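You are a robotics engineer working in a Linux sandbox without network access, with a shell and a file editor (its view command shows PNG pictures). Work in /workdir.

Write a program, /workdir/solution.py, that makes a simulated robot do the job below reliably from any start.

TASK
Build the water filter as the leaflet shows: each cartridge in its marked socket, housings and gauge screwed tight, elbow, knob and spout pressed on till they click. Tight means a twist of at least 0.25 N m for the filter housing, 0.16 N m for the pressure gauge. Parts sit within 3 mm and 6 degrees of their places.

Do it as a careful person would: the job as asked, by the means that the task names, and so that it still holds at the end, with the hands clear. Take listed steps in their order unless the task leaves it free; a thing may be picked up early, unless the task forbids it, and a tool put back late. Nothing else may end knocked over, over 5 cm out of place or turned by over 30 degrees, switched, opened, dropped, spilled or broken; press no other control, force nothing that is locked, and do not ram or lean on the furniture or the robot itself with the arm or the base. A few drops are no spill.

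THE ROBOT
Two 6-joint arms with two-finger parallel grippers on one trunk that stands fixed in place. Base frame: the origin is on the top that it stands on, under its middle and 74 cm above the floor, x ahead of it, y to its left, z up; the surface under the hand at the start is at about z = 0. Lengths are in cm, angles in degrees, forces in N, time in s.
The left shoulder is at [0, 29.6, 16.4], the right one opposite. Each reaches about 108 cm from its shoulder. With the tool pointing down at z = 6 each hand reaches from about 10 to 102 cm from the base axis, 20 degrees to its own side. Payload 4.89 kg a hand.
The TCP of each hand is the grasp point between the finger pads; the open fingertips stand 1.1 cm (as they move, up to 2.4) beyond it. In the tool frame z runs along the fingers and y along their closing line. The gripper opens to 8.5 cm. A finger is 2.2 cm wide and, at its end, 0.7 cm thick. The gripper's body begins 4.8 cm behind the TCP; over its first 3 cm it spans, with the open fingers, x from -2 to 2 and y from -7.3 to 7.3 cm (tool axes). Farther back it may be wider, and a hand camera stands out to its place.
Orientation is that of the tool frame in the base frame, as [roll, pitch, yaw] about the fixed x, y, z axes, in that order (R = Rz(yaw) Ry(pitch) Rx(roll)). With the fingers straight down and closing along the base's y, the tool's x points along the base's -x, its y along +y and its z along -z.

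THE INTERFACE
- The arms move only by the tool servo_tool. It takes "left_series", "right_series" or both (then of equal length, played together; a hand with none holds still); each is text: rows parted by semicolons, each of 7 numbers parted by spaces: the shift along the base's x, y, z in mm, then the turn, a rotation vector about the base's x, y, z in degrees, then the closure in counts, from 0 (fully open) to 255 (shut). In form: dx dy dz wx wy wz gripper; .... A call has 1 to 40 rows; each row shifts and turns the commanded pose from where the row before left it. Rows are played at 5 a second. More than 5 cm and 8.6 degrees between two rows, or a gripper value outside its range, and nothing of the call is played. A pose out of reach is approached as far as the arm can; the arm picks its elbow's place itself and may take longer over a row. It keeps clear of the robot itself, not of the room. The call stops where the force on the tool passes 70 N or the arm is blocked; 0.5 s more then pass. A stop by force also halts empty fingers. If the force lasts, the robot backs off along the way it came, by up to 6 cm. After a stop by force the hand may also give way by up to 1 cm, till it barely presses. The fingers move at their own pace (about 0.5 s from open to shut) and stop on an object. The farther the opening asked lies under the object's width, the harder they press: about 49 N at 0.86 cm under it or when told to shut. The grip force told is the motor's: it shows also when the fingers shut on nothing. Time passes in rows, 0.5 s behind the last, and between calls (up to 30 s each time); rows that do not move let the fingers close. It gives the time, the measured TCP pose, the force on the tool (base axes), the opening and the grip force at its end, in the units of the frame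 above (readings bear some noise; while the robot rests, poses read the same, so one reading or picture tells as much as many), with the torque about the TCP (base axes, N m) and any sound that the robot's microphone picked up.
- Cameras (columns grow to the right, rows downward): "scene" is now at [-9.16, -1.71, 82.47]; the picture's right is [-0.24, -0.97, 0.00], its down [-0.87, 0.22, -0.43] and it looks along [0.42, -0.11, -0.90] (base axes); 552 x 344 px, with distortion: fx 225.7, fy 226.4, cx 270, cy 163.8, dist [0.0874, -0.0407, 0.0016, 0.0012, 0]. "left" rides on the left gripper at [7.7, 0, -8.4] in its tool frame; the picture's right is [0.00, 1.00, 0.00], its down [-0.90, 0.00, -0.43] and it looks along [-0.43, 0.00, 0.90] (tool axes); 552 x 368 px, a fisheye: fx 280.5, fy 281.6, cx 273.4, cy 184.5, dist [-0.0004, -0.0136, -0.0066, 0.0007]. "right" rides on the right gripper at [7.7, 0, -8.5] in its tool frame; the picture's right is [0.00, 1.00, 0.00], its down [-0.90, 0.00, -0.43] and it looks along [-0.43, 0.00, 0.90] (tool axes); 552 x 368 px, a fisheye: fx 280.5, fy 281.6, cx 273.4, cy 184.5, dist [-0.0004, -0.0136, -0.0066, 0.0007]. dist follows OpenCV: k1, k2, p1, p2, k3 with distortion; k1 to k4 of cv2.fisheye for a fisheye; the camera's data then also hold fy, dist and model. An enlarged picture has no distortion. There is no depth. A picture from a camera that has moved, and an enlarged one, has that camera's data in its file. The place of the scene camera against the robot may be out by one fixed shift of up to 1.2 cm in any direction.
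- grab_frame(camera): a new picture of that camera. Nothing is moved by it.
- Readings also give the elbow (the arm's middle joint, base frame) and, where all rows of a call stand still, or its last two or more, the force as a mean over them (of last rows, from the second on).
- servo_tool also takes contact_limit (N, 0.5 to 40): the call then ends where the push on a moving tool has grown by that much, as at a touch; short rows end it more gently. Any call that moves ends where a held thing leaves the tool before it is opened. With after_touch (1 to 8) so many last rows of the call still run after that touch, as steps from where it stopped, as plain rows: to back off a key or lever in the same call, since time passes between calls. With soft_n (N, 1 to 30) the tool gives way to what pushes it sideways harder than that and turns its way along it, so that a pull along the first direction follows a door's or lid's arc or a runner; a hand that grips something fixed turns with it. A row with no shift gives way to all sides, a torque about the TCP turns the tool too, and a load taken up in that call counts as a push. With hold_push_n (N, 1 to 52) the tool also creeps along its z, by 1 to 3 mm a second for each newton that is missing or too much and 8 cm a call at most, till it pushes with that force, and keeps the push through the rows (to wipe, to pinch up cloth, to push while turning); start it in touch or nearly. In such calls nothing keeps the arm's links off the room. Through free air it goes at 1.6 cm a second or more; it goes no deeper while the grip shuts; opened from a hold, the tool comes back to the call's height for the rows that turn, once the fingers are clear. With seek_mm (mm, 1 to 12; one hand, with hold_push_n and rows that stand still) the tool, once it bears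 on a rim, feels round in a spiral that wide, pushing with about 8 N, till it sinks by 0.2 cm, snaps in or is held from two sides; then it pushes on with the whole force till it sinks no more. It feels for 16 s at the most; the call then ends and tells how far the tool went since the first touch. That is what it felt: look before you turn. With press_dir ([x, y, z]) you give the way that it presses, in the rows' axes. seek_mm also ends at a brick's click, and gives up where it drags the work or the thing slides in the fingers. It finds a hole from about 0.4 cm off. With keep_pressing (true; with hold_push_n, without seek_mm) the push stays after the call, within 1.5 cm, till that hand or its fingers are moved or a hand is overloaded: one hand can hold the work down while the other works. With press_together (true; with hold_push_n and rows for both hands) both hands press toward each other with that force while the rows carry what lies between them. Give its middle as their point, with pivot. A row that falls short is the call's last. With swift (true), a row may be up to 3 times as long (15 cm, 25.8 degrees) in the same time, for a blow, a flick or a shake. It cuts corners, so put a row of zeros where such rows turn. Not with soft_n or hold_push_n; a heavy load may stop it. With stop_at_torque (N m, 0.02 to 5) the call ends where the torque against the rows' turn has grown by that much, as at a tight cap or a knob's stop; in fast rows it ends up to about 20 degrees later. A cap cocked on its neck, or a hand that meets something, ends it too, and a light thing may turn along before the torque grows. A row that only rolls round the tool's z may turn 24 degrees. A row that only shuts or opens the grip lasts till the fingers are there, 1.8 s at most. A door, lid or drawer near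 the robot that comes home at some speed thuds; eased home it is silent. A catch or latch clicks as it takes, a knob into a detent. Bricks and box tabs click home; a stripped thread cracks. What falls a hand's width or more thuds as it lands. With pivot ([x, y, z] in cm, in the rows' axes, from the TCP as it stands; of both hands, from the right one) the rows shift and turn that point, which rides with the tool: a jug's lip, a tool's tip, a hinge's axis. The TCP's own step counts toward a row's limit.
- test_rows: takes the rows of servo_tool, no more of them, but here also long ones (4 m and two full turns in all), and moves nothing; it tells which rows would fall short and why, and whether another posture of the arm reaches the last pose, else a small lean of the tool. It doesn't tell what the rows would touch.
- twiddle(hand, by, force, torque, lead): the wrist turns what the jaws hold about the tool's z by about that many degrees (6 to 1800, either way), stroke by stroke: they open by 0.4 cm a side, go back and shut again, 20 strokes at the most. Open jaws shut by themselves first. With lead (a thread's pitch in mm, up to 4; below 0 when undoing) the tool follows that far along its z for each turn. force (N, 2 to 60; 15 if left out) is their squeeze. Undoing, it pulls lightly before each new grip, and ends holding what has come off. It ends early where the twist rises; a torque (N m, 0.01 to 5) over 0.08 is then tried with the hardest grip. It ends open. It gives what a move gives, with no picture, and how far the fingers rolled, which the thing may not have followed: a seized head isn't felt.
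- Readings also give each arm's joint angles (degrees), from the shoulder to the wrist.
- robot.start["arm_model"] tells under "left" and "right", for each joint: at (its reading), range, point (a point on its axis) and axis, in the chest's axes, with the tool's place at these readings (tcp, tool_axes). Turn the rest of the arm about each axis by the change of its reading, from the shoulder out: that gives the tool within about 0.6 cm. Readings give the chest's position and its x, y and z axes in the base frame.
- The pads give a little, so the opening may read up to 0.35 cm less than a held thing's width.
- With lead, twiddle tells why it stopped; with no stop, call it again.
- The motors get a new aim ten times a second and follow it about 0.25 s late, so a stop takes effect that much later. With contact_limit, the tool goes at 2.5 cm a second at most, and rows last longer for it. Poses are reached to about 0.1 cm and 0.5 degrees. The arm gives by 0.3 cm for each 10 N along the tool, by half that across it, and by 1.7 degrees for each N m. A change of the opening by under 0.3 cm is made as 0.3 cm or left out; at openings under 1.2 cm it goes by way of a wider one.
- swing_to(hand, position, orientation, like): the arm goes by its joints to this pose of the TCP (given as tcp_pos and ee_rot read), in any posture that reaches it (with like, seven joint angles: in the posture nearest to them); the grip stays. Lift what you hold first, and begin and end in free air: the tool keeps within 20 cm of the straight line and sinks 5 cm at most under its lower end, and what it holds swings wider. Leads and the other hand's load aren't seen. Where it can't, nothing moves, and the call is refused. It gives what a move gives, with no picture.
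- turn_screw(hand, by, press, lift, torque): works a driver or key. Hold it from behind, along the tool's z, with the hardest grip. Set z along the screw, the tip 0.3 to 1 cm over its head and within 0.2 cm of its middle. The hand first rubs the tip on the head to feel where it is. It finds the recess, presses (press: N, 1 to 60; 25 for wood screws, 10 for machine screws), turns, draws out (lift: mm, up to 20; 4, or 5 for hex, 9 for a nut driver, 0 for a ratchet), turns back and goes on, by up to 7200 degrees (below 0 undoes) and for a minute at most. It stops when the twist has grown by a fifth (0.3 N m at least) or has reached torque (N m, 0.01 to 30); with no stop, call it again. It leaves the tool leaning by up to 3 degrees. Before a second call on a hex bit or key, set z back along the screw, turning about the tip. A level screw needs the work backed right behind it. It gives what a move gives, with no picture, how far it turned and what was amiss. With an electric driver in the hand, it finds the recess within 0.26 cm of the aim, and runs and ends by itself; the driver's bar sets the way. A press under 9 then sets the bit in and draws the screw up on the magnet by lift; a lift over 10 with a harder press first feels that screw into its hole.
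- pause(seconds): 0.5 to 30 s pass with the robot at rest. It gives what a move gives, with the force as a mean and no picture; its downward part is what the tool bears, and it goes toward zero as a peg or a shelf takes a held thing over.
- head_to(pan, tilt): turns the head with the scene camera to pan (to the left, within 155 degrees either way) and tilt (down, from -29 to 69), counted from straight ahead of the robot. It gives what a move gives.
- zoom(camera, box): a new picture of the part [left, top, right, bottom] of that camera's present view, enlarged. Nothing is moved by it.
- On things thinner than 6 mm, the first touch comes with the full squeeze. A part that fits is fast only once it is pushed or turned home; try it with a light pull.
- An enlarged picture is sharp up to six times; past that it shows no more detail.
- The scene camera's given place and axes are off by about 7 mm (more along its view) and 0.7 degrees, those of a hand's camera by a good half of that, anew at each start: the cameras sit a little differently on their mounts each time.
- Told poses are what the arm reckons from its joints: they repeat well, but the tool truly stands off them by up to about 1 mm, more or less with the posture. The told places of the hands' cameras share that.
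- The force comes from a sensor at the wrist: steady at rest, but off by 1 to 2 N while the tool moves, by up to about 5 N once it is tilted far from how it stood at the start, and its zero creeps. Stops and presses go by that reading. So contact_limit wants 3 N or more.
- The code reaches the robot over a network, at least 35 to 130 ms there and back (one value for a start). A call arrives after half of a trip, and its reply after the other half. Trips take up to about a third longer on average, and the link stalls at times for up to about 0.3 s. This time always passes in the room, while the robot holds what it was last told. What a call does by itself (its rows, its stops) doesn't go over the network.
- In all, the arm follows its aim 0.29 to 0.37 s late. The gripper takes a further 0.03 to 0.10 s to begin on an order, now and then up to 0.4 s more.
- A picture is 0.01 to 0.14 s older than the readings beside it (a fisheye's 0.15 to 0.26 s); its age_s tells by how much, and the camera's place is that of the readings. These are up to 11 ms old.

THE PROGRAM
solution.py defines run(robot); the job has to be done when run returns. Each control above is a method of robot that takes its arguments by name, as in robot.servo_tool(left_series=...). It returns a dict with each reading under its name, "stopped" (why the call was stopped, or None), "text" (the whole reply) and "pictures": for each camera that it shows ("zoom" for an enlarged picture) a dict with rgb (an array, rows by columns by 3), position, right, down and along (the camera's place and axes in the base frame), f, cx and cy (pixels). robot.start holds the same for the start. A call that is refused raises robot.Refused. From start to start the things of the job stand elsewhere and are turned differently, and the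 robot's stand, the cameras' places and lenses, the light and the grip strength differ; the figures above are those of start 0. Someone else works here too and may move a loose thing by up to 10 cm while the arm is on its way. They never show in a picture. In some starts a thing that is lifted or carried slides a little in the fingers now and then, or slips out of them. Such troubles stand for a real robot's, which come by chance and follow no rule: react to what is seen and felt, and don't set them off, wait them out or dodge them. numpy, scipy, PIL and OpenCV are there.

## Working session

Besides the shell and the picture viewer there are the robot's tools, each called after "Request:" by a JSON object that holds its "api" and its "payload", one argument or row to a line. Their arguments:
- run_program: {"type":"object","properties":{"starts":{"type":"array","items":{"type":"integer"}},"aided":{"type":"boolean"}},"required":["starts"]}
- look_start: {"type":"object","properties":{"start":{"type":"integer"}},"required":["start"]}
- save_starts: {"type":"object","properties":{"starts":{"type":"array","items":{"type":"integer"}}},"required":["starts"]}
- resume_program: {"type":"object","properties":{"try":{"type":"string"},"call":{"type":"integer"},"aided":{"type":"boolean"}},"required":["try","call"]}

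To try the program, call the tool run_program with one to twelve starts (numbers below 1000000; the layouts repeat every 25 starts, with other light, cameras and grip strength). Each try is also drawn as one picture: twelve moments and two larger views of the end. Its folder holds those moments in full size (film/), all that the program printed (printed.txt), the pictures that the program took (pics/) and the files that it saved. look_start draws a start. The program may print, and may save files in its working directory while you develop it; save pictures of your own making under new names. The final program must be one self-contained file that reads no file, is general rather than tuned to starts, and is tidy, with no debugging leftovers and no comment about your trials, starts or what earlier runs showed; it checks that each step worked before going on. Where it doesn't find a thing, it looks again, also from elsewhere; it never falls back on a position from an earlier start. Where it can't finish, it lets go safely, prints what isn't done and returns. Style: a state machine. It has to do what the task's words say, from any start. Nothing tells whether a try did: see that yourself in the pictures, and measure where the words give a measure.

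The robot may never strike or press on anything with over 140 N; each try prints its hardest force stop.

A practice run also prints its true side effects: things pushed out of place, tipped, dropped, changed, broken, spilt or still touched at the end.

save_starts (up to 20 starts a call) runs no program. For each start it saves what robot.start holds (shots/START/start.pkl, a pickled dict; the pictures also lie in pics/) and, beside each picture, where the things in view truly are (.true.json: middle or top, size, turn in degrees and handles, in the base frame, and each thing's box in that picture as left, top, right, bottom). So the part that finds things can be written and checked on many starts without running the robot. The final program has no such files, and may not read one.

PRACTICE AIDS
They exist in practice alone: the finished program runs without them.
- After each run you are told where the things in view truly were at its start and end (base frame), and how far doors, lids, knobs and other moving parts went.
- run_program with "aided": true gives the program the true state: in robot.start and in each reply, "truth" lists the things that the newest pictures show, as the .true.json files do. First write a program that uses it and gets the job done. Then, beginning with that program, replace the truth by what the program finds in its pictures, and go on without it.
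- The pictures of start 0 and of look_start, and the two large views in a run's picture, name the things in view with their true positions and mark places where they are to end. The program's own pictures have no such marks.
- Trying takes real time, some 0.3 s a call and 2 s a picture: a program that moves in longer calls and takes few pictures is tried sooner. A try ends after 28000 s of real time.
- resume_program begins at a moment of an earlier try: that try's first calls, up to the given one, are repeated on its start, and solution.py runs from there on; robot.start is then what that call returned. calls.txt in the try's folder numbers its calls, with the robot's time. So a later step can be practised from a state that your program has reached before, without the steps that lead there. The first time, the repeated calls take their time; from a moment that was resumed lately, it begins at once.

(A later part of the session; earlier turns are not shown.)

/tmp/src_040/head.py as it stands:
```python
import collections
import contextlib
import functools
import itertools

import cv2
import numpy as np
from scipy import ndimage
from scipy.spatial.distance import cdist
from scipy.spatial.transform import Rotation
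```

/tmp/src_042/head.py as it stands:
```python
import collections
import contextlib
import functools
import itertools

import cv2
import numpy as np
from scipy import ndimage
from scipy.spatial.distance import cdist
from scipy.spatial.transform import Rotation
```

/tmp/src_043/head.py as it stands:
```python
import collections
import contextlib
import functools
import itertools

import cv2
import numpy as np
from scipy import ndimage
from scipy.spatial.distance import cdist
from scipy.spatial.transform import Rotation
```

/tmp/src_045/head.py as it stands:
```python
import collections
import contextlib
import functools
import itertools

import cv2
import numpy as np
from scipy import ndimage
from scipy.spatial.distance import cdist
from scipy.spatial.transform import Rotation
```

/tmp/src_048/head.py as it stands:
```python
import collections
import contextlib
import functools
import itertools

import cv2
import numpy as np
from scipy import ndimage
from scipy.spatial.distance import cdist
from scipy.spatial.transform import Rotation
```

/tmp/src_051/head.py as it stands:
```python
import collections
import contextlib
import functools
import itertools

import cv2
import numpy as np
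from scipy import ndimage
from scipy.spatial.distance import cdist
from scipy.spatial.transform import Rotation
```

Request:
{"api": "run_program", "payload": {
  "starts": [250,252,254,256,258,260,262,264,266,268]
}}

```text
start 250: the program ran to its end; ended at 2268 s after 1162 calls; force stops 0; side effects: none; picture: runs/052_start250/film.png
truly, at the start (base frame, cm): filter base middle [41.3, -20.4, 2.7], turned 81.0 degrees; rubber gasket middle [28.7, 26.6, 1.8], turned -91.0 degrees; sediment cartridge middle [26.2, -17.9, 5.0], turned -105.0 degrees; rubber gasket middle [28.5, 18.1, 1.8], turned -91.0 degrees; carbon cartridge middle [47.5, 1.4, 5.0], turned 156.0 degrees; rubber gasket middle [28.4, 9.6, 1.8], turned -91.0 degrees; mineral cartridge middle [13.1, 11.3, 5.0], turned -91.0 degrees; mesh strainer middle [30.1, -8.5, 1.3], turned -175.0 degrees; filter housing middle [41.2, -69.4, 2.9], turned -111.0 degrees; filter housing middle [36.5, -46.1, 2.9], turned 141.0 degrees; filter housing middle [37.4, -58.4, 5.4], turned -84.0 degrees; inlet elbow middle [24.9, -30.1, 0.9], turned -172.0 degrees; pressure gauge middle [45.5, -39.4, 1.5], turned 65.0 degrees; tap knob middle [50.9, -57.6, 1.4], turned 79.0 degrees; swan-neck spout middle [50.4, -48.7, 0.7], turned -18.0 degrees; water filter leaflet middle [67.7, -19.6, 13.3], turned -89.0 degrees
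truly, at the end (base frame, cm): filter base middle [41.2, -20.3, 2.7], turned 81.0 degrees; rubber gasket middle [39.8, -11.6, 3.2], turned 154.0 degrees; sediment cartridge middle [37.2, -28.1, 8.0], turned 43.0 degrees; rubber gasket middle [38.6, -19.9, 3.2], turned 142.0 degrees; carbon cartridge middle [38.6, -19.9, 8.0], turned -33.0 degrees; rubber gasket middle [37.2, -28.2, 3.2], turned -97.0 degrees; mineral cartridge middle [40.0, -11.6, 8.1], turned 178.0 degrees; mesh strainer middle [43.8, -31.7, 4.3], turned -168.0 degrees; filter housing middle [39.8, -11.6, 8.8], turned -86.0 degrees; filter housing middle [37.1, -28.2, 8.8], turned 30.0 degrees; filter housing middle [38.5, -19.9, 8.8], turned 179.0 degrees; inlet elbow middle [43.7, -32.5, 5.9], turned 81.0 degrees; pressure gauge middle [44.9, -25.2, 5.1], turned 122.0 degrees; tap knob middle [46.3, -16.9, 5.2], turned -28.0 degrees; swan-neck spout middle [47.7, -8.4, 8.8], turned 80.0 degrees
setback: the mineral slipped out of the left hand
setback: the housing slipped out of the right hand
setback: the housing slipped out of the right hand

start 252: the program ran to its end; ended at 2241 s after 1116 calls; force stops 0; side effects: none; picture: runs/052_start252/film.png
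truly, at the start (base frame, cm): filter base middle [26.1, 1.3, 2.7], turned 5.0 degrees; rubber gasket middle [23.8, 31.3, 1.8], turned -65.0 degrees; sediment cartridge middle [17.6, 47.0, 5.0], turned 127.0 degrees; rubber gasket middle [27.4, 23.6, 1.8], turned -65.0 degrees; carbon cartridge middle [-0.5, 31.9, 5.0], turned -18.0 degrees; rubber gasket middle [31.0, 15.8, 1.8], turned -65.0 degrees; mineral cartridge middle [46.4, 32.6, 5.0], turned -152.0 degrees; mesh strainer middle [27.3, -44.0, 1.3], turned 137.0 degrees; filter housing middle [38.5, -49.8, 2.9], turned 8.0 degrees; filter housing middle [32.3, -23.1, 2.9], turned 164.0 degrees; filter housing middle [47.0, -31.0, 2.9], turned -88.0 degrees; inlet elbow middle [45.1, -1.8, 0.9], turned -140.0 degrees; pressure gauge middle [14.1, -27.7, 1.5], turned -118.0 degrees; tap knob middle [9.6, -11.7, 1.4], turned -63.0 degrees; swan-neck spout middle [2.1, -27.9, 0.7], turned 12.0 degrees
truly, at the end (base frame, cm): filter base middle [26.1, 1.5, 2.7], turned 4.0 degrees; rubber gasket middle [34.3, 4.9, 3.2], turned 86.0 degrees; sediment cartridge middle [17.5, 3.7, 8.0], turned 108.0 degrees; rubber gasket middle [25.8, 4.2, 3.2], turned 84.0 degrees; carbon cartridge middle [25.9, 4.4, 8.0], turned -155.0 degrees; rubber gasket middle [17.5, 3.7, 3.2], turned -71.0 degrees; mineral cartridge middle [34.3, 4.9, 8.0], turned -53.0 degrees; filter housing middle [34.3, 4.9, 8.8], turned 136.0 degrees; filter housing middle [17.5, 3.6, 8.8], turned 149.0 degrees; filter housing middle [25.9, 4.3, 8.8], turned 90.0 degrees; inlet elbow middle [14.9, -3.8, 5.9], turned 5.0 degrees; pressure gauge middle [22.3, -3.2, 5.1], turned 166.0 degrees; tap knob middle [30.6, -2.6, 5.2], turned -149.0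 degrees; swan-neck spout middle [39.2, -1.8, 8.8], turned 7.0 degrees; straw pad middle [31.5, -112.9, 7.5], turned 0.0 degrees
setback: the spout slipped out of the left hand

start 254: the program ran to its end; ended at 2185 s after 1063 calls; force stops 0; side effects: none; picture: runs/052_start254/film.png
truly, at the start (base frame, cm): filter base middle [35.8, -6.8, 2.7], turned -90.0 degrees; rubber gasket middle [19.1, 28.0, 1.8], turned -93.0 degrees; sediment cartridge middle [51.8, 7.9, 5.0], turned -26.0 degrees; rubber gasket middle [18.7, 19.5, 1.8], turned -93.0 degrees; carbon cartridge middle [33.5, 11.9, 5.0], turned 47.0 degrees; rubber gasket middle [18.2, 11.0, 1.8], turned -93.0 degrees; mineral cartridge middle [23.1, -1.1, 5.0], turned 93.0 degrees; mesh strainer middle [17.2, -26.1, 1.3], turned -111.0 degrees; filter housing middle [50.8, -7.3, 2.9], turned 84.0 degrees; filter housing middle [37.4, -31.4, 2.9], turned -179.0 degrees; filter housing middle [45.2, -40.5, 2.9], turned -177.0 degrees; inlet elbow middle [26.9, -44.9, 1.9], turned -97.0 degrees; pressure gauge middle [19.8, -16.3, 1.5], turned 132.0 degrees; tap knob middle [30.8, -24.1, 1.4], turned 5.0 degrees; swan-neck spout middle [8.8, -21.9, 0.7], turned -65.0 degrees; water filter leaflet middle [67.8, -5.6, 13.3], turned -88.0 degrees
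truly, at the end (base frame, cm): filter base middle [35.7, -6.8, 2.7], turned -89.0 degrees; rubber gasket middle [38.6, -15.3, 3.2], turned 64.0 degrees; sediment cartridge middle [38.4, 1.5, 8.0], turned 8.0 degrees; rubber gasket middle [38.5, -6.7, 3.2], turned 150.0 degrees; carbon cartridge middle [38.4, -6.7, 8.0], turned 60.0 degrees; rubber gasket middle [38.4, 1.6, 3.2], turned -67.0 degrees; mineral cartridge middle [38.7, -15.2, 8.0], turned 79.0 degrees; mesh strainer middle [31.1, 3.8, 4.3], turned -41.0 degrees; filter housing middle [38.3, 1.6, 8.8], turned 160.0 degrees; filter housing middle [38.5, -6.8, 8.8], turned -5.0 degrees; filter housing middle [38.6, -15.2, 8.8], turned -7.0 degrees; inlet elbow middle [31.1, 4.7, 5.9], turned -90.0 degrees; pressure gauge middle [31.2, -2.7, 5.1], turned -130.0 degrees; tap knob middle [31.3, -11.1, 5.2], turned -91.0 degrees; swan-neck spout middle [31.5, -19.7, 8.8], turned -88.0 degrees

start 256: the program ran to its end; ended at 2140 s after 1100 calls; force stops 0; side effects: none; picture: runs/052_start256/film.png
truly, at the start (base frame, cm): filter base middle [34.8, 3.1, 2.7], turned -134.0 degrees; rubber gasket middle [25.3, 41.6, 1.8], turned -95.0 degrees; sediment cartridge middle [36.4, 47.6, 5.0], turned 115.0 degrees; rubber gasket middle [24.6, 33.1, 1.8], turned -95.0 degrees; carbon cartridge middle [38.2, 36.3, 5.0], turned 140.0 degrees; rubber gasket middle [23.8, 24.6, 1.8], turned -95.0 degrees; mineral cartridge middle [57.3, 44.7, 5.0], turned 115.0 degrees; mesh strainer middle [14.7, -17.1, 1.3], turned -85.0 degrees; filter housing middle [46.4, -21.3, 2.9], turned -91.0 degrees; filter housing middle [36.2, -47.2, 2.9], turned -161.0 degrees; filter housing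 middle [44.5, -31.9, 2.9], turned 178.0 degrees; inlet elbow middle [17.5, -32.8, 0.9], turned 140.0 degrees; pressure gauge middle [15.6, -1.8, 1.5], turned -128.0 degrees; tap knob middle [19.8, -44.3, 1.4], turned 120.0 degrees; swan-neck spout middle [31.0, -25.9, 1.2], turned -51.0 degrees; water filter leaflet middle [62.9, 6.7, 13.3], turned -87.0 degrees
truly, at the end (base frame, cm): filter base middle [34.8, 3.1, 2.7], turned -135.0 degrees; rubber gasket middle [31.0, -4.8, 3.2], turned 77.0 degrees; sediment cartridge middle [42.8, 7.0, 8.0], turned 161.0 degrees; rubber gasket middle [36.8, 1.1, 3.2], turned 61.0 degrees; carbon cartridge middle [36.9, 1.1, 8.0], turned -101.0 degrees; rubber gasket middle [42.7, 7.1, 3.2], turned -75.0 degrees; mineral cartridge middle [31.0, -4.9, 8.0], turned 78.0 degrees; filter housing middle [42.7, 7.1, 8.8], turned 60.0 degrees; filter housing middle [30.9, -4.9, 8.8], turned 146.0 degrees; filter housing middle [36.8, 1.1, 8.8], turned 162.0 degrees; inlet elbow middle [39.8, 14.4, 5.9], turned -136.0 degrees; pressure gauge middle [34.6, 9.2, 5.1], turned -30.0 degrees; tap knob middle [28.7, 3.2, 5.2], turned -123.0 degrees; swan-neck spout middle [22.7, -3.0, 8.8], turned -134.0 degrees; straw pad middle [36.5, -107.9, 7.5], turned 0.0 degrees; straw pad middle [36.5, -112.5, 7.5], turned 0.0 degrees
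setback: the gasket slipped out of the left hand
setback: the gasket isn't in its seat
setback: the gasket slipped out of the right hand

start 258: the program ran to its end; ended at 2171 s after 1078 calls; force stops 0; side effects: none; picture: runs/052_start258/film.png
truly, at the start (base frame, cm): filter base middle [32.3, -3.8, 2.7], turned -88.0 degrees; rubber gasket middle [22.0, 32.5, 1.8], turned -115.0 degrees; sediment cartridge middle [17.0, -3.1, 5.0], turned 142.0 degrees; rubber gasket middle [18.4, 24.8, 1.8], turned -115.0 degrees; carbon cartridge middle [43.1, 32.8, 5.0], turned 22.0 degrees; rubber gasket middle [14.9, 17.1, 1.8], turned -115.0 degrees; mineral cartridge middle [37.7, 18.2, 5.0], turned -78.0 degrees; mesh strainer middle [42.9, -17.6, 1.3], turned 88.0 degrees; filter housing middle [42.6, -27.8, 2.9], turned 124.0 degrees; filter housing middle [59.0, -32.6, 2.9], turned 128.0 degrees; filter housing middle [48.4, -48.8, 2.9], turned -5.0 degrees; inlet elbow middle [45.3, -11.4, 0.9], turned 62.0 degrees; pressure gauge middle [15.7, -13.9, 1.5], turned -124.0 degrees; tap knob middle [38.8, -41.0, 1.4], turned 68.0 degrees; swan-neck spout middle [24.4, -59.9, 0.7], turned 170.0 degrees; water filter leaflet middle [64.6, 1.1, 13.3], turned -90.0 degrees
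truly, at the end (base frame, cm): filter base middle [32.2, -3.7, 2.7], turned -87.0 degrees; rubber gasket middle [35.4, -11.9, 3.2], turned -1.0 degrees; sediment cartridge middle [34.6, 4.9, 8.0], turned 55.0 degrees; carbon cartridge middle [34.9, -3.6, 8.0], turned 85.0 degrees; mineral cartridge middle [35.4, -12.0, 8.0], turned 179.0 degrees; mesh strainer middle [27.2, 6.8, 4.3], turned 27.0 degrees; filter housing middle [34.5, 4.8, 8.8], turned 161.0 degrees; filter housing middle [35.0, -3.6, 8.8], turned -1.0 degrees; filter housing middle [35.4, -12.0, 8.8], turned -167.0 degrees; inlet elbow middle [27.2, 7.6, 5.9], turned -88.0 degrees; pressure gauge middle [27.6, 0.2, 5.1], turned -134.0 degrees; tap knob middle [28.0, -8.1, 5.2], turned 30.0 degrees; swan-neck spout middle [28.5, -16.8, 8.8], turned -86.0 degrees
setback: the right hand met something on its way to the gasket
setback: the housing isn't where it was

start 260: the program ran to its end; ended at 2090 s after 1058 calls; force stops 0; side effects: none; picture: runs/052_start260/film.png
truly, at the start (base frame, cm): filter base middle [31.0, -6.7, 2.7], turned -89.0 degrees; rubber gasket middle [34.9, 31.2, 1.8], turned -123.0 degrees; sediment cartridge middle [17.4, -3.6, 5.0], turned 103.0 degrees; rubber gasket middle [30.2, 24.1, 1.8], turned -123.0 degrees; carbon cartridge middle [51.6, 24.2, 5.0], turned -174.0 degrees; rubber gasket middle [25.6, 16.9, 1.8], turned -123.0 degrees; mineral cartridge middle [44.8, 5.9, 5.0], turned -105.0 degrees; mesh strainer middle [45.3, -10.8, 1.3], turned -85.0 degrees; filter housing middle [44.2, -40.4, 2.9], turned 3.0 degrees; filter housing middle [38.8, -29.0, 2.9], turned -76.0 degrees; filter housing middle [17.8, -20.6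, 2.9], turned 152.0 degrees; inlet elbow middle [19.8, -44.3, 0.9], turned -97.0 degrees; pressure gauge middle [23.5, -59.3, 1.5], turned 64.0 degrees; tap knob middle [32.1, -49.3, 1.4], turned 27.0 degrees; swan-neck spout middle [7.2, -14.9, 0.7], turned -145.0 degrees; water filter leaflet middle [64.4, -14.5, 13.3], turned -89.0 degrees
truly, at the end (base frame, cm): filter base middle [30.8, -6.8, 2.7], turned -88.0 degrees; rubber gasket middle [33.9, -15.0, 3.2], turned -36.0 degrees; sediment cartridge middle [33.4, 1.7, 8.0], turned -118.0 degrees; rubber gasket middle [33.6, -6.7, 3.2], turned 51.0 degrees; carbon cartridge middle [33.6, -6.7, 8.0], turned -163.0 degrees; rubber gasket middle [33.4, 1.6, 3.2], turned -149.0 degrees; mineral cartridge middle [33.8, -15.1, 8.0], turned 35.0 degrees; mesh strainer middle [26.2, 3.9, 4.3], turned 156.0 degrees; filter housing middle [33.9, -15.1, 8.8], turned 41.0 degrees; filter housing middle [33.6, -6.7, 8.8], turned -11.0 degrees; filter housing middle [33.4, 1.7, 8.8], turned -8.0 degrees; inlet elbow middle [26.1, 4.7, 5.9], turned -90.0 degrees; pressure gauge middle [26.3, -2.7, 5.1], turned -92.0 degrees; tap knob middle [26.6, -11.1, 5.2], turned 22.0 degrees; swan-neck spout middle [26.8, -19.7, 8.8], turned -88.0 degrees
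setback: the gasket doesn't go into its seat

start 262: the program ran to its end; ended at 2082 s after 1077 calls; force stops 0; side effects: none; picture: runs/052_start262/film.png
truly, at the start (base frame, cm): filter base middle [35.4, -3.4, 2.7], turned -178.0 degrees; rubber gasket middle [24.4, 26.4, 1.8], turned -87.0 degrees; sediment cartridge middle [54.2, 35.9, 5.0], turned -45.0 degrees; rubber gasket middle [24.8, 17.9, 1.8], turned -87.0 degrees; carbon cartridge middle [44.9, 18.2, 5.0], turned 177.0 degrees; rubber gasket middle [25.3, 9.4, 1.8], turned -87.0 degrees; mineral cartridge middle [36.6, 22.6, 5.0], turned 33.0 degrees; mesh strainer middle [43.3, -27.0, 1.3], turned 131.0 degrees; filter housing middle [8.5, -12.9, 2.9], turned -30.0 degrees; filter housing middle [46.7, -40.1, 2.9], turned -48.0 degrees; filter housing middle [33.2, -27.2, 2.9], turned 96.0 degrees; inlet elbow middle [28.6, -51.8, 0.9], turned -72.0 degrees; pressure gauge middle [18.1, -37.8, 2.5], turned -10.0 degrees; tap knob middle [48.9, -17.5, 1.4], turned 148.0 degrees; swan-neck spout middle [14.8, -19.3, 0.7], turned -35.0 degrees; water filter leaflet middle [66.3, -15.3, 13.3], turned -90.0 degrees
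truly, at the end (base frame, cm): filter base middle [35.3, -3.5, 2.7], turned -179.0 degrees; rubber gasket middle [27.0, -6.4, 3.2], turned 60.0 degrees; sediment cartridge middle [43.8, -6.1, 8.0], turned -3.0 degrees; rubber gasket middle [35.4, -6.3, 3.2], turned -72.0 degrees; carbon cartridge middle [35.4, -6.2, 8.0], turned -59.0 degrees; rubber gasket middle [43.7, -6.0, 3.2], turned -17.0 degrees; mineral cartridge middle [27.0, -6.5, 8.0], turned 171.0 degrees; mesh strainer middle [45.9, 1.2, 4.3], turned 112.0 degrees; filter housing middle [35.3, -6.3, 8.8], turned 131.0 degrees; filter housing middle [26.9, -6.5, 8.8], turned -71.0 degrees; filter housing middle [43.7, -6.1, 8.8], turned 42.0 degrees; inlet elbow middle [46.8, 1.2, 5.9], turned 180.0 degrees; pressure gauge middle [39.4, 1.0, 5.1], turned 104.0 degrees; tap knob middle [31.0, 0.8, 5.2], turned -156.0 degrees; swan-neck spout middle [22.3, 0.6, 8.8], turned -178.0 degrees
setback: the housing isn't where it was

start 264: the program ran to its end; ended at 2368 s after 1066 calls; force stops 0; side effects: none; picture: runs/052_start264/film.png
truly, at the start (base frame, cm): filter base middle [29.9, -17.3, 2.7], turned -90.0 degrees; rubber gasket middle [13.3, 20.6, 1.8], turned -81.0 degrees; sediment cartridge middle [25.4, 17.7, 5.0], turned 106.0 degrees; rubber gasket middle [14.6, 12.2, 1.8], turned -81.0 degrees; carbon cartridge middle [38.4, 15.6, 5.0], turned -47.0 degrees; rubber gasket middle [15.9, 3.9, 1.8], turned -81.0 degrees; mineral cartridge middle [25.7, 2.4, 5.0], turned 127.0 degrees; mesh strainer middle [28.1, -39.7, 1.3], turned -83.0 degrees; filter housing middle [36.0, -52.1, 2.9], turned -1.0 degrees; filter housing middle [43.3, -30.5, 2.9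], turned -82.0 degrees; filter housing middle [27.8, -67.4, 2.9], turned 9.0 degrees; inlet elbow middle [15.8, -26.9, 0.9], turned 72.0 degrees; pressure gauge middle [2.6, -63.4, 1.5], turned -167.0 degrees; tap knob middle [-3.8, -27.6, 1.4], turned 149.0 degrees; swan-neck spout middle [46.1, -43.0, 0.7], turned 105.0 degrees; water filter leaflet middle [60.0, -8.7, 13.3], turned -86.0 degrees
truly, at the end (base frame, cm): filter base middle [29.8, -17.3, 2.7], turned -90.0 degrees; rubber gasket middle [32.7, -25.8, 3.2], turned 89.0 degrees; sediment cartridge middle [32.6, -9.0, 8.0], turned -24.0 degrees; carbon cartridge middle [32.7, -17.4, 8.0], turned -101.0 degrees; mineral cartridge middle [32.7, -25.7, 8.0], turned -166.0 degrees; mesh strainer middle [25.3, -6.6, 4.3], turned -83.0 degrees; filter housing middle [32.6, -17.3, 8.8], turned 42.0 degrees; filter housing middle [32.6, -8.9, 8.8], turned 144.0 degrees; filter housing middle [32.7, -25.7, 8.8], turned 24.0 degrees; inlet elbow middle [25.3, -5.8, 5.9], turned -90.0 degrees; pressure gauge middle [25.4, -13.2, 5.1], turned 92.0 degrees; tap knob middle [25.4, -21.6, 5.2], turned 65.0 degrees; swan-neck spout middle [25.6, -30.2, 8.8], turned -88.0 degrees
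setback: the knob slipped out of the left hand

start 266: the program ran to its end; ended at 2388 s after 1229 calls; force stops 0; side effects: none; picture: runs/052_start266/film.png
truly, at the start (base frame, cm): filter base middle [34.8, 9.3, 2.7], turned -91.0 degrees; rubber gasket middle [22.1, 35.5, 1.8], turned -96.0 degrees; sediment cartridge middle [7.2, 14.9, 5.0], turned -21.0 degrees; rubber gasket middle [21.2, 27.1, 1.8], turned -96.0 degrees; carbon cartridge middle [24.9, 49.9, 5.0], turned -134.0 degrees; rubber gasket middle [20.4, 18.6, 1.8], turned -96.0 degrees; mineral cartridge middle [30.8, 28.1, 5.0], turned -141.0 degrees; mesh strainer middle [44.4, -23.2, 1.3], turned 174.0 degrees; filter housing middle [41.6, -13.8, 2.9], turned -108.0 degrees; filter housing middle [55.2, -31.1, 2.9], turned -12.0 degrees; filter housing middle [34.0, -37.7, 2.9], turned -11.0 degrees; inlet elbow middle [20.6, 4.7, 0.9], turned -144.0 degrees; pressure gauge middle [29.2, -12.3, 1.5], turned 40.0 degrees; tap knob middle [5.7, -19.3, 1.4], turned -172.0 degrees; swan-neck spout middle [20.2, -53.9, 0.7], turned -53.0 degrees; water filter leaflet middle [63.0, -0.7, 13.3], turned -101.0 degrees
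truly, at the end (base frame, cm): filter base middle [34.6, 9.3, 2.7], turned -90.0 degrees; rubber gasket middle [37.5, 0.9, 3.2], turned -2.0 degrees; sediment cartridge middle [37.5, 17.7, 8.0], turned -23.0 degrees; rubber gasket middle [37.4, 9.3, 3.2], turned -176.0 degrees; carbon cartridge middle [37.4, 9.3, 8.0], turned -108.0 degrees; mineral cartridge middle [37.4, 0.9, 8.0], turned 138.0 degrees; mesh strainer middle [30.3, 20.1, 4.3], turned -177.0 degrees; filter housing middle [37.4, 17.7, 8.8], turned 69.0 degrees; filter housing middle [37.4, 9.3, 8.8], turned 98.0 degrees; filter housing middle [37.4, 0.9, 8.8], turned 43.0 degrees; inlet elbow middle [30.2, 20.9, 5.9], turned -91.0 degrees; pressure gauge middle [30.2, 13.5, 5.1], turned 146.0 degrees; tap knob middle [30.2, 5.1, 5.2], turned -155.0 degrees; swan-neck spout middle [30.1, -3.6, 8.8], turned -91.0 degrees; straw pad middle [31.5, -112.9, 7.5], turned 0.0 degrees
setback: the right hand met something on its way to the gasket
setback: the gasket isn't where it was
setback: the gasket isn't where it was
setback: the sediment isn't where it was
setback: the housing has slid in the right hand
setback: the housing isn't where it was

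start 268: the program ran to its end; ended at 2384 s after 1170 calls; force stops 0; side effects: none; picture: runs/052_start268/film.png
truly, at the start (base frame, cm): filter base middle [28.6, -11.6, 2.7], turned -91.0 degrees; rubber gasket middle [12.6, 29.1, 1.8], turned -89.0 degrees; sediment cartridge middle [21.5, 23.4, 5.0], turned 60.0 degrees; rubber gasket middle [12.8, 20.6, 1.8], turned -89.0 degrees; carbon cartridge middle [22.3, 15.2, 5.0], turned -28.0 degrees; rubber gasket middle [13.1, 12.1, 1.8], turned -89.0 degrees; mineral cartridge middle [35.2, 12.2, 5.0], turned -52.0 degrees; mesh strainer middle [22.1, -49.2, 2.3], turned 125.0 degrees; filter housing middle [42.8, -26.2, 2.9], turned 108.0 degrees; filter housing middle [30.3, -30.5, 2.9], turned 31.0 degrees; filter housing middle [43.4, -53.1, 2.9], turned -98.0 degrees; inlet elbow middle [16.7, -16.8, 0.9], turned -152.0 degrees; pressure gauge middle [44.8, -36.5, 1.5], turned 38.0 degrees; tap knob middle [1.8, -24.1, 1.4], turned 157.0 degrees; swan-neck spout middle [29.9, -43.0, 0.7], turned -108.0 degrees; water filter leaflet middle [63.0, -8.5, 13.3], turned -83.0 degrees
truly, at the end (base frame, cm): filter base middle [28.4, -11.6, 2.7], turned -90.0 degrees; rubber gasket middle [31.1, -20.1, 3.2], turned 112.0 degrees; sediment cartridge middle [31.3, -3.2, 8.0], turned -36.0 degrees; carbon cartridge middle [31.2, -11.6, 8.0], turned 164.0 degrees; mineral cartridge middle [31.3, -20.0, 8.0], turned 133.0 degrees; filter housing middle [31.2, -11.6, 8.8], turned -130.0 degrees; filter housing middle [31.3, -3.2, 8.8], turned -14.0 degrees; filter housing middle [31.2, -20.0, 8.8], turned 17.0 degrees; inlet elbow middle [24.1, 0.0, 5.9], turned -90.0 degrees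; pressure gauge middle [24.0, -7.4, 5.1], turned -172.0 degrees; tap knob middle [24.0, -15.8, 5.2], turned 92.0 degrees; swan-neck spout middle [23.9, -24.4, 8.8], turned -91.0 degrees; leaf sieve middle [27.5, 100.5, 2.0], turned -90.0 degrees
setback: the mineral slipped out of the left hand
setback: the housing slipped out of the left hand
setback: the gauge isn't where it was
setback: the spout slipped out of the right hand
```

```bash
cd /workdir && for s in 250 252 254 256 258 260 262 264 266 268; do echo "== $s: $(grep -v '^setback' runs/052_start$s/printed.txt | tail -3 | tr '\n' '|')"; done; ls runs/052_start250 | head; tail -5 runs/052_start250/calls.txt | cut -c1-200; grep -c . runs/052_start250/calls.txt; cmp solution.py <(cat src/head.py src/[a-i]_*.py) && echo same
```

```text
== 250: 
== 252: 
== 254: 
== 256: 
== 258: 
== 260: 
== 262: 
== 264: 
== 266: 
== 268: 
calls.txt
film
film.png
pics
printed.txt
solution.py
1158 2259.2 s servo_tool
1159 2260.3 s servo_tool
1160 2266.5 s servo_tool
1161 2268.2 s head_to
1162 2268.3 s grab_frame
1162
same
```

```bash
cd /workdir && cat src/i_job.py
```

```text
# ----------------------------------------------------------------------------
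# The job: a state machine. Each state does its part, checks it and gives the next state.
# ----------------------------------------------------------------------------
DOWN = [0, 0, -1]
TRIES = 20  # setbacks within one step before the robot gives up


class Job:
    def __init__(self, robot):
        self.rig = Rig(robot)
        self.eyes = Eyes(self.rig)
        self.planner = Planner(self.rig)
        self.steps = list(STEPS)
        self.setbacks = 0
        self.fast = False  # whether the part of this step was felt or heard to be fast
        self.part = self.hand = self.grip = self.watcher = None
        self.side_views = []
        self.shifted = []  # the things that were to be put out of the way
        self.unloaded = np.zeros(3)

    def run(self):
        state = self.check_shoulders
        while state:
            try:
                state = state()
            except (Setback, self.rig.robot.Refused) as trouble:
                print("setback:", trouble)
                self.setbacks += 1
                state = self.recover if self.setbacks < TRIES else self.give_up

    @property
    def step(self):
        return self.steps[0]

    def loose(self, kind):
        return [thing for thing in self.rig.standing(self.eyes.mounted) if thing.kind == kind]

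    # --- getting to know the table ---
    def check_shoulders(self):
        self.rig.floor = UNSEEN_FLOOR
        for hand in HANDS:
            self.eyes.check_shoulder(hand)
        return self.survey

    def survey(self):
        rig, eyes = self.rig, self.eyes
        views = eyes.overview(all_round(24) if self.setbacks else -EZ)
        tall, rig.things = [thing for thing in rig.things if thing.doubt], []
        found = eyes.discover("base", views, TABLE, 1, 0.1)
        eyes.discover("leaflet", views, BACK, 1, 0.0)
        rig.things += tall
        if not found:
            raise Setback("the base isn't to be seen")
        base, rig.floor = found[0][1], TRAVEL_FLOOR + 1
        if not eyes.calibrate(base, views):
            raise Setback("neither hand's camera makes out the base")
        for thing in filter(rig.cramps, tall):
            views += eyes.look(thing.centre, 24, 30, all_round(36), skip=[thing])
        eyes.base, rig.things, rig.floor = base, [base], TRAVEL_FLOOR
        found = eyes.discover("leaflet", views, BACK, 1, 0.0)
        for kind, count in eyes.missing().items():
            found += eyes.discover(kind, views, TABLE, count, 0.1)
        eyes.make_sure([thing for score, thing in found if score < 0.5 and thing.kind not in FURNITURE], tall)
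        return self.next_step

    def search(self):
        """Looks for all that isn't accounted for: round where it was, then all over the table."""
        eyes = self.eyes
        for views, spots in eyes.sweeps():
            eyes.take_stock(views)
            for kind, count in eyes.missing().items():
                if kind in FURNITURE:
                    eyes.discover(kind, views, spots, count, 0.4)
                else:
                    eyes.discover(kind, views, spots, count, 0.2, eyes.examine, tumbled=True)
            if not eyes.missing():
                break
        eyes.lost.clear()
        if not self.loose(self.step.kind):
            print(f"no {self.step.kind} is to be found")
            return self.give_up
        return self.next_step

    # --- fetching a part ---
    def next_step(self):
        rig, eyes = self.rig, self.eyes
        self.part, self.fast = None, False
        if not self.steps:
            return self.finish
        if self.setbacks >= TRIES:
            return self.give_up
        if eyes.lost or not self.loose(self.step.kind):
            return self.search
        for thing in filter(rig.cramps, rig.standing([*eyes.mounted, *self.shifted])):
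            if thing.kind in TALL and self.planner.pick(thing):
                self.part = thing
                self.shifted.append(thing)
                return self.locate
        eyes.calibrate(eyes.base)
        self.part = min(self.loose(self.step.kind), key=lambda thing: norm(thing.centre - eyes.base.centre))
        return self.locate

    def locate(self):
        self.side_views = self.eyes.examine(self.part)
        if not self.side_views:
            raise Setback(f"the {self.part.kind} isn't where it was")
        return self.pick

    def pick(self):
        rig, part = self.rig, self.part
        choice = self.planner.pick(part, self.step if part.kind == self.step.kind else None, self.eyes.base)
        if not choice:
            return self.make_room
        self.hand, self.grip, part.T, leads_on = choice
        self.planner.tried[self.hand, self.grip] += 1
        hand, away = self.hand, -(part.T @ self.grip.T)[:3, 2]
        rig.jaws(hand, self.grip.opening)
        rig.approach(hand, part.T @ self.grip.T, away)
        rig.feel(hand, shifted(part.T @ self.grip.T, 5 * away))
        view = self.eyes.cameras[hand].view(part.centre, 2 * part.shape.reach + 4)
        if self.eyes.follow(part, [view], 0.4) < LIKELY or self.eyes.follow(part, self.side_views + [view], 0.3) < LIKELY:
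            raise Setback(f"the {part.kind} isn't where it was")
        self.grasp(hand, self.grip)
        rig.hold(hand, part, self.grip)
        if rig.feel(hand, shifted(rig.tool(hand), 2 * EZ), 0.4, 7):
            self.let_go()
            raise Setback(f"the {part.kind} is stuck")
        rig.withdraw(hand, unit(away + EZ))
        return self.onward() if leads_on else self.set_aside

    def make_room(self):
        """Turns to the loose part that is nearest to one that can't be taken, to get it out of the way."""
        rig, part = self.rig, self.part
        others = [thing for thing in rig.standing([part, *self.eyes.mounted, *self.shifted]) if thing.kind not in FURNITURE]
        for thing in sorted(others, key=lambda thing: thing.distance(part.centre[None])[0]):
            if (thing.kind == part.kind or thing.distance(part.centre[None])[0] < 12) and self.planner.pick(thing):
                self.part = thing
                self.shifted.append(thing)
                return self.locate
        return self.draw_clear

    def draw_clear(self):
        """Draws a part away from what it lies against, with the fingertips astride it."""
        rig, part = self.rig, self.part
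        choice = self.planner.drag(part)
        if not choice:
            raise Setback(f"neither hand can take the {part.kind}")
        hand, gap, goal, shift = choice
        away = -goal[:3, 2]
        rig.jaws(hand, gap)
        rig.approach(hand, goal, away)
        rig.feel(hand, shifted(goal, away))
        rig.feel(hand, shifted(goal, -0.5 * away), 0.1, 5)
        start = rig.tool(hand)
        rig.feel(hand, shifted(start, shift), 0.4, 15)
        part.T, part.doubt = shifted(part.T, difference(start, rig.tool(hand))[0] * [1, 1, 0]), 2.0
        rig.line(hand, shifted(rig.tool(hand), 2 * away), 0.4)
        rig.withdraw(hand, away)
        self.setbacks += 1
        return self.next_step

    def onward(self):
        return self.carry if self.grip.way == "top" and self.mount_plan()[0] < np.inf else self.pass_over

    def askew(self):
        """Whether the part has slid or swung too far between the fingers to be mounted from this hold."""
        shift, turn = difference(np.eye(4), self.rig.load[self.hand][1] @ self.grip.T)
        return norm(shift) > 1.8 or norm(turn) > 22

    def weigh_up(self, views, spread):
        self.eyes.weigh_up(self.hand, views, spread)
        if self.askew():
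            raise Setback(f"the {self.part.kind} has slid in the {self.hand} hand")

    def grasp(self, hand, grip):
        """Feels its way in to the part from close by, and shuts on it."""
        rig, goal = self.rig, self.part.T @ grip.T
        inward, self.unloaded = goal[:3, 2], rig.force(hand)
        deeper = 0.3 * (self.part.kind == "gasket")  # down to what it lies on
        touched = rig.line(hand, shifted(goal, -3.5 * inward), 0.5)["stopped"] or rig.feel(hand, shifted(goal, -inward), 0.4, 4)
        touched = touched or rig.feel(hand, shifted(goal, deeper * inward), 0.1, 3.5)
        if touched:
            rig.ease(hand, self.unloaded)
        if (goal - rig.tool(hand))[:3, 3] @ inward > 0.3:
            raise Setback(f"the {hand} hand met something on its way to the {self.part.kind}")
        rig.jaws(hand, grip.squeeze)
        if not rig.holds(hand, grip):
            raise Setback(f"the {hand} hand has no proper hold on the {self.part.kind}")

    def mount_plan(self):
        in_hand = self.rig.load[self.hand][1]
        return self.planner.mount(self.hand, self.part, inv(in_hand), self.grip.opening, self.step, self.eyes.base)

    def pass_over(self):
        rig, eyes, part = self.rig, self.eyes, self.part
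        giver, taker = self.hand, OTHER[self.hand]
        meeting = self.planner.meeting(giver, self.grip, self.step, eyes.base)
        if not meeting:
            return self.set_aside
        taken, place = meeting
        rig.make_way(giver, rig.arms[giver].solve(place @ inv(rig.load[giver][1])))
        rig.travel(giver, place @ inv(rig.load[giver][1]))
        rig.jaws(taker, taken.opening)
        rig.travel(taker, part.T @ taken.T @ pose(-STANDOFF * EZ))
        for spread, back in ((0.8, 4.5), (0.3, 3.5)):
            self.weigh_up([camera.view(part.centre, 2 * part.shape.reach + 4) for camera in eyes.cameras.values()], spread)
            rig.line(taker, part.T @ taken.T @ pose(-back * EZ), 1.0)
        self.grasp(taker, taken)
        rig.load[giver] = None
        rig.hold(taker, part, taken)
        rig.jaws(giver, self.grip.opening)
        self.hand, self.grip = taker, taken
        rig.line(giver, rig.tool(giver) @ pose(-STANDOFF * EZ), 1.0)
        return self.carry

    def set_aside(self):
        """Puts the part down on open table, to be taken afresh."""
        rig, hand, part = self.rig, self.hand, self.part
        place = self.planner.resting_place(hand, self.grip.opening)
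        goal = place @ inv(rig.load[hand][1])
        rig.approach(hand, shifted(goal, 0.5 * EZ), EZ)
        self.unloaded = rig.force(hand)
        if not rig.feel(hand, shifted(goal, 1.5 * EZ)):
            rig.feel(hand, shifted(goal, -1.5 * EZ), 0.2, 3.5)
        self.let_go()
        part.T = rests(part.kind, part.T, [])[0]
        rig.withdraw(hand, -rig.tool(hand)[:3, 2], 4.0)
        self.setbacks += part.kind == self.step.kind
        return self.next_step

    # --- mounting it ---
    def over_seat(self, height):
        """The tool's pose at which the held part stands straight over its seat, with its foot at a height."""
        seat = self.step.seat(self.eyes.base, height)
        if self.part.shape.round:
            seat[:3, :3] = rot_between(self.part.T[:3, 2], EZ) @ self.part.T[:3, :3]
        return seat @ inv(self.rig.load[self.hand][1])

    def carry(self):
        rig, eyes, hand, step = self.rig, self.eyes, self.hand, self.step
        cost, spin = self.mount_plan()
        if cost == np.inf:
            raise Setback(f"the {hand} hand can't bring the {self.part.kind} to its seat")
        low = step.seat(eyes.base, step.rim + 1) @ spin @ inv(rig.load[hand][1])
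        rig.approach(hand, low, EZ)
        self.watch([rig.joints(hand), rig.arms[hand].solve(low)])
        return self.aim

    def watch(self, others):
        """Brings the free hand's camera to where it sees the seat from the side, clear of the working arm's postures."""
        eyes, step = self.eyes, self.step
        own_side = yaw_of(self.rig.tool(self.hand)[:3, 0]) + 180
        wanted = [sight_line(own_side + turn, 55) for turn in (70, -70, 110, -110)]
        port = step.seat(eyes.base, step.rim + 0.5)[:3, 3]
        self.watcher = eyes.station(port, 24, wanted, (OTHER[self.hand],), skip=[eyes.base, *self.under()], others=others)

    def under(self):
        """The parts that are already in the seat of this step."""
        seat = self.step.seat(self.eyes.base, 0)[:2, 3]
        return [thing for thing in self.eyes.mounted if norm(thing.T[:2, 3] - seat) < 1]

    def seat_views(self):
        seat = self.step.seat(self.eyes.base, self.step.home)[:3, 3]
        size = max(22, 2 * norm(self.part.centre - seat) + 12)
        cameras = [self.eyes.cameras[self.hand]] + [self.watcher] * bool(self.watcher)
        return [camera.view((seat + self.part.centre) / 2, size) for camera in cameras]

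    def sight(self, spread):
        """Measures how the held part stands to the base."""
        views = self.seat_views()
        if self.eyes.anchor(views, spread) < GLIMPSED:
            raise Setback("the base isn't where it was")
        self.weigh_up([view.closer(self.part) for view in views], spread)

    def aim(self):
        rig, hand = self.rig, self.hand
        self.sight(0.9)
        rig.line(hand, self.over_seat(self.part.T[2, 3]), 1.0)
        for _ in range(4):
            goal = self.over_seat(self.step.rim + 1)
            if rig.feel(hand, goal):
                raise Setback(f"the {self.part.kind} met something above its seat")
            rig.settle(hand, goal)
            self.sight(0.3)
            shift, turn = difference(self.part.T, self.over_seat(self.part.T[2, 3]) @ rig.load[hand][1])
            if norm(shift) < 0.2 and norm(turn) < 3:
                rig.settle(hand, self.over_seat(self.step.rim + 0.6))
                return self.insert
        raise Setback(f"the {self.part.kind} won't stay over its seat")

    def push(self, newtons, count=6, **options):
        return self.rig.stand(self.hand, count, hold_push_n=newtons, press_dir=DOWN, **options)

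    def let_go(self):
        rig = self.rig
        rig.ease(self.hand, self.unloaded)
        rig.load[self.hand] = None
        rig.jaws(self.hand, max(self.grip.width + 1.0, 1.6))

    def insert(self):
        rig, hand, step = self.rig, self.hand, self.step
        self.unloaded, rig.clicked = rig.force(hand), False
        rig.feel(hand, self.over_seat(step.home - 0.2), 0.12, 3.5)
        for options in ({}, {}, {"seek_mm": 5}) if step.fastening != "strip down" else ():
            self.push(9, **options)
            if self.part.T[2, 3] < step.entered:
                break
        if self.part.T[2, 3] > step.entered:
            raise Setback(f"the {self.part.kind} doesn't go into its seat")
        if step.fastening == "screw":
            self.start_thread()
        elif step.fastening != "strip down":
            for newtons in (22, 35) if self.part.shape.round else (9,):  # what has to point one way stays loose for now
                if not rig.clicked:
                    self.push(newtons)
        self.let_go()
        self.eyes.mounted.append(self.part)
        self.fast = step.fastening == "click" and rig.clicked
        self.clear_of_part()
        return self.inspect if self.fast else self.fastening()

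    def fastening(self):
        if not self.part.shape.round:
            return self.align
        return {"strip down": self.strip_down, "screw": self.screw}.get(self.step.fastening, self.press)

    def start_thread(self):
        """Gives the part its first turn in the grip that brought it."""
        rig, hand = self.rig, self.hand
        poses = np.array([turned(rig.tool(hand), -5 * k * EZ, self.part.T[:3, 3]) for k in range(1, 19)])
        Q = rig.arms[hand].solve(poses)
        rig.make_way(hand, Q, stay=True)
        good = (rig.room(hand, Q, self.grip.opening, None, [self.part]) > 0.4) & (np.abs(Q[:, 5] - rig.joints(hand)[5]) < 120)
        if good[0]:
            rig.play(hand, list(poses[:int(np.cumprod(good).sum())]), hold_push_n=9, press_dir=DOWN)

    def stand_over(self, point, gap):
        """The hand, its poses all round and their costs for working on the part with the fingertips round a point."""
        point = point + fingertip(gap) * EZ
        self.hand, poses, costs = self.planner.upright(point, gap, (self.hand, OTHER[self.hand]), [self.part, self.eyes.base])
        return poses, costs + np.abs(self.rig.arms[self.hand].solve(poses)[:, 5] - self.rig.joints(self.hand)[5]) / 10

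    def come_down(self, goal, gap, above):
        """Brings the empty hand, at an opening, to a little above a pose."""
        rig, hand = self.rig, self.hand
        rig.jaws(hand, gap)
        rig.travel(hand, shifted(goal, above * EZ))
        rig.settle(hand, shifted(goal, above * EZ))
        self.unloaded = rig.force(hand)

    def clear_of_part(self):
        """Draws the open hand straight back, till its fingers are above the part."""
        rig, hand = self.rig, self.hand
        top = apply(self.part.T, self.part.shape.skin)[:, 2].max()
        away = -rig.tool(hand)[:3, 2]
        rig.line(hand, shifted(rig.tool(hand), max(top + 4.5 - rig.tool(hand)[2, 3], 0) / away[2] * away), 1.0)

    def strip_down(self):
        """Strips the gasket down its collar with the fingertips, from two sides, as firmly as it takes."""
        rig = self.rig
        poses, costs = self.stand_over(self.step.top(self.eyes.base), 5.3)
        first = int(np.argmin(np.nan_to_num(costs + np.roll(costs, -6), nan=np.inf)))
        for goal in (poses[first], poses[(first + 6) % 24]):
            for gap in (5.1, 5.45):
                self.come_down(goal, gap, 2.2)
                rig.feel(self.hand, shifted(goal, -0.4 * EZ), 0.2, 8)
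                for newtons in (20, 35, 50):
                    if rig.tool(self.hand)[2, 3] > goal[2, 3] + 0.1:
                        self.push(newtons)
                if self.lift_off(goal) < 0.2:
                    break
            else:
                raise Setback("the gasket doesn't go down its collar")
        self.fast = True
        return self.inspect

    def lift_off(self, goal):
        """Takes the fingertips off the part. Gives how far above a pose they stood."""
        rig, hand = self.rig, self.hand
        high = rig.tool(hand)[2, 3] - goal[2, 3]
        rig.ease(hand, self.unloaded)
        rig.line(hand, shifted(goal, (max(high, 0) + 2.5) * EZ), 1.0)
        return high

    def align(self):
        """Turns the part, while it still sits loosely in its seat, till it is seen to point the right way."""
        for _ in range(4):
            turn = self.see_seated(12)[1]
            if norm(turn[:2]) > 10 or abs(turn[2]) > 20:
                break
            self.part.T = turned(self.step.seat(self.eyes.base, self.step.home), turn[2] * EZ)
            if abs(turn[2]) < 2.5:
                return self.press_by_stem if self.part.kind == "spout" else self.press
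            self.square_up()
            self.let_go()
            self.clear_of_part()
        self.setbacks += 1
        return self.take_out

    def square_up(self):
        """Takes hold of the part in its seat again, and turns it to the right way."""
        rig, hand, part = self.rig, self.hand, self.part
        goal, seat = part.T @ self.grip.T, self.step.seat(self.eyes.base, self.step.home)
        rig.jaws(hand, self.grip.opening)
        rig.approach(hand, goal, -goal[:3, 2])
        self.grasp(hand, self.grip)
        rig.line(hand, turned(rig.tool(hand), difference(part.T, seat)[1], seat[:3, 3]))
        part.T = seat

    def press_by_stem(self):
        """Presses home a part whose top lies off its axis, in a grip on its stem."""
        rig = self.rig
        self.square_up()
        rig.ease(self.hand, self.unloaded)
        for newtons in (22, 35, 50):
            if not rig.clicked:
                self.push(newtons)
        self.let_go()
        self.fast = rig.clicked
        self.clear_of_part()
        if not self.fast:
            raise Setback(f"the {self.part.kind} doesn't go home")
        return self.inspect

    def take_out(self):
        """Treats the part in the seat as a loose one again, to put it in afresh."""
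        self.eyes.mounted.remove(self.part)
        return self.locate

    def touch_top(self):
        """Sets the shut fingertips on the part in its seat. Gives the pose they have there once it is home."""
        rig, step = self.rig, self.step
        poses, costs = self.stand_over(step.top(self.eyes.base), 0.0)
        goal = poses[np.nanargmin(costs)]
        self.come_down(goal, 0.0, step.rim - step.home + 0.8)
        rig.feel(self.hand, shifted(goal, -0.8 * EZ), 0.2, 4)
        if not -0.5 < rig.tool(self.hand)[2, 3] - goal[2, 3] < step.entered - step.home + 0.15:
            self.lift_off(goal)
            self.eyes.forget(self.part)
            raise Setback(f"the {step.kind} isn't in its seat")
        return goal

    def press(self):
        """Presses the part home with the shut fingertips."""
        rig, step = self.rig, self.step
        goal = self.touch_top()
        self.push(50, 8)
        for _ in range(2 * (step.fastening == "click")):
            if not rig.clicked:
                self.push(52, 12)
        if self.lift_off(goal) > 0.25 or (step.fastening == "click" and not rig.clicked):
            raise Setback(f"the {self.part.kind} doesn't go home")
        return self.tick_off

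    def screw(self):
        """Turns the part stroke by stroke in a light grip, which slips before the thread can strip, till it is tight."""
        rig, step = self.rig, self.step
        width, height, depth = HOLDS[step.kind]["top"]
        poses, costs = self.stand_over(step.seat(self.eyes.base, step.home + height - depth + 0.2)[:3, 3], width + 1.0)
        hand, rolls = self.hand, self.rig.arms[self.hand].solve(poses)[:, 5]
        runs = [np.cumprod([np.isfinite(costs[k - j]) and abs(rolls[k - j] - rolls[k]) < 170 for j in range(11)]).sum()
                for k in range(24)]
        first = int(np.argmax(runs - np.nan_to_num(costs) / 1000))
        start, stroke = poses[first], 15 * (runs[first] - 1)
        if stroke < 30:
            raise Setback(f"there is no room to turn the {step.kind}")
        rig.make_way(hand, rig.arms[hand].solve(poses[first - np.arange(runs[first])]))
        self.come_down(start, width + 1.0, 4.0)
        if rig.feel(hand, start, 0.4):
            raise Setback(f"the {hand} hand met something on its way to the {step.kind}")
        free = rig.torque(hand)[2]
        for _ in range(int(2200 / stroke)):
            rig.jaws(hand, width - 0.3)
            T = rig.aims[hand]
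            turn = [turned(shifted(T, -0.1 * k / stroke * EZ), -k * EZ) for k in np.arange(7.5, stroke + 1, 7.5)]
            if rig.play(hand, turn, stop_at_torque=0.8 * step.tight)["stopped"]:
                self.fast = self.tighten(free, turn[-1])
            else:  # a hand that is off the part's axis is dragged round it
                orbit = (rot(-stroke * EZ) - np.eye(3))[:2, :2]
                off = np.linalg.solve(orbit, (rig.tool(hand) - T)[:2, 3]) * min(stroke / 150, 1) ** 2
                start, rig.aims[hand] = shifted(start, -np.append(off, 0).clip(-0.1, 0.1)), turn[-1]
            rig.play(hand, [width + 1.0] + ([] if self.fast else between(rig.aims[hand], start, int(stroke / 22) + 1)))
            if self.fast:
                self.clear_of_part()
                return self.inspect
            rig.settle(hand, start)
        raise Setback(f"the {step.kind} doesn't come tight")

    def tighten(self, free, limit):
        """Creeps on in a firmer grip till the twist is well over what is asked. Tells whether it got there."""
        rig, hand = self.rig, self.hand
        rig.jaws(hand, HOLDS[self.step.kind]["top"][0] - 0.6)
        twists = [0.0]
        while len(twists) < 20 and difference(rig.tool(hand), limit)[1][2] < 8:
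            rig.play(hand, [turned(rig.aims[hand], -1.2 * EZ)])
            twists.append(rig.torque(hand)[2] - free)
            if min(twists[-2:]) > 1.4 * self.step.tight:
                return True
        return False

    def inspect(self):
        """Makes sure that the part is in its seat and, if it is to be fast by now, all the way down."""
        step, part = self.step, self.part
        part.T = step.seat(self.eyes.base, step.home)
        high = self.see_seated(36)[0][2] if step.kind == "gasket" else self.lift_off(self.touch_top())
        if not self.fast:
            return self.fastening()
        if high > 0.3:
            self.fast = False
            raise Setback(f"the {part.kind} isn't all the way down")
        return self.tick_off

    def see_seated(self, slant):
        """Looks from one side after another till the part shows in its seat. Gives by what shift and turn it is off."""
        eyes, part = self.eyes, self.part
        part.T = self.step.seat(eyes.base, self.step.home)
        self.rig.withdraw(self.hand, EZ)
        for wanted in (all_round(slant), *[sight_line(side, 36) for side in (0, 120, 240)]):
            views = eyes.look(part.centre, 24, 24, wanted, (self.hand, OTHER[self.hand]), skip=[eyes.base, part])
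            if views and eyes.anchor(views, 0.5) > GLIMPSED:
                score, T = eyes.seating(part, [views[0].closer(part)])
                shift, turn = difference(part.T, T)
                if score > (GLIMPSED if norm(turn) < 15 else LIKELY) and norm(shift[:2]) < 0.6:
                    part.T = T
                    return shift, turn
        eyes.forget(part)
        raise Setback(f"the {part.kind} isn't in its seat")

    def tick_off(self):
        self.part.T = self.step.seat(self.eyes.base, self.step.home)
        self.rig.withdraw(self.hand, EZ)
        self.steps.pop(0)
        self.planner.tried.clear()
        self.setbacks = 0
        return self.next_step

    # --- when something has gone wrong ---
    def free(self, hand):
        """Gets a hand out into free air; it lets go of a part that is stuck."""
        rig = self.rig
        if rig.load[hand] and not rig.holds(hand, self.grip):
            rig.load[hand] = None
        if rig.room(hand, rig.joints(hand), floor=rig.floor, margin=-100)[0] > TRAVEL_ROOM:
            return
        if rig.load[hand] and rig.feel(hand, shifted(rig.tool(hand), 2 * EZ), 0.3, 8):
            self.let_go()
        if not rig.load[hand]:
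            rig.jaws(hand, rig.gap(hand) + 1.0)
            rig.withdraw(hand, -rig.tool(hand)[:3, 2])
        rig.withdraw(hand, EZ)

    def recover(self):
        """Frees the hands, looks how things stand and takes up the step again from there."""
        rig, eyes, part = self.rig, self.eyes, self.part
        for hand in sorted(HANDS, key=lambda hand: bool(rig.load[hand])):
            self.free(hand)
        held = any(rig.load.values())
        at_seat = eyes.base and part in rig.things and norm((part.T - self.step.seat(eyes.base, 0))[:2, 3]) < 1
        if part in rig.things and not held and not at_seat:
            eyes.forget(part)
        if rig.bumped or (part and part.kind in TALL and part not in rig.things):
            for hand in (hand for hand in HANDS if not rig.load[hand]):
                eyes.check_shoulder(hand)
            rig.bumped = False
        if not eyes.base:
            return self.survey
        if (held or at_seat) and not eyes.refind_base():
            self.park()
            if not eyes.refind_base():
                raise Setback("the base isn't to be seen")
        if held:
            return self.onward() if part.kind == self.step.kind and self.setbacks % 3 and not self.askew() else self.set_aside
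        if not at_seat:
            return self.next_step
        if part not in eyes.mounted:
            eyes.mounted.append(part)
        return self.take_out if self.setbacks % 3 == 0 and not self.fast and part.kind != "gasket" else self.inspect

    def give_up(self):
        """Puts down what is held, clears the hands away and tells what is left undone."""
        for action in (*[functools.partial(self.free, hand) for hand in HANDS], self.set_aside, self.finish):
            try:
                if action != self.set_aside or any(self.rig.load.values()):
                    action()
            except (Setback, self.rig.robot.Refused) as trouble:
                print("setback:", trouble)
        print("not done:", ", ".join(step.kind for step in self.steps) or "parking the arms")
        return None

    def park(self):
        for hand in sorted(HANDS, key=lambda hand: self.rig.joints(hand)[0]):
            for joints in self.rig.parks(hand):
                with contextlib.suppress(NoWay):
                    self.rig.travel(hand, joints, polite=True)
                    break

    def finish(self):
        """Parks the arms, and turns the head back to the work."""
        self.park()
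        if self.eyes.base:
            self.eyes.head.face(self.eyes.base.centre)
        return None


def run(robot):
    Job(robot).run()
```

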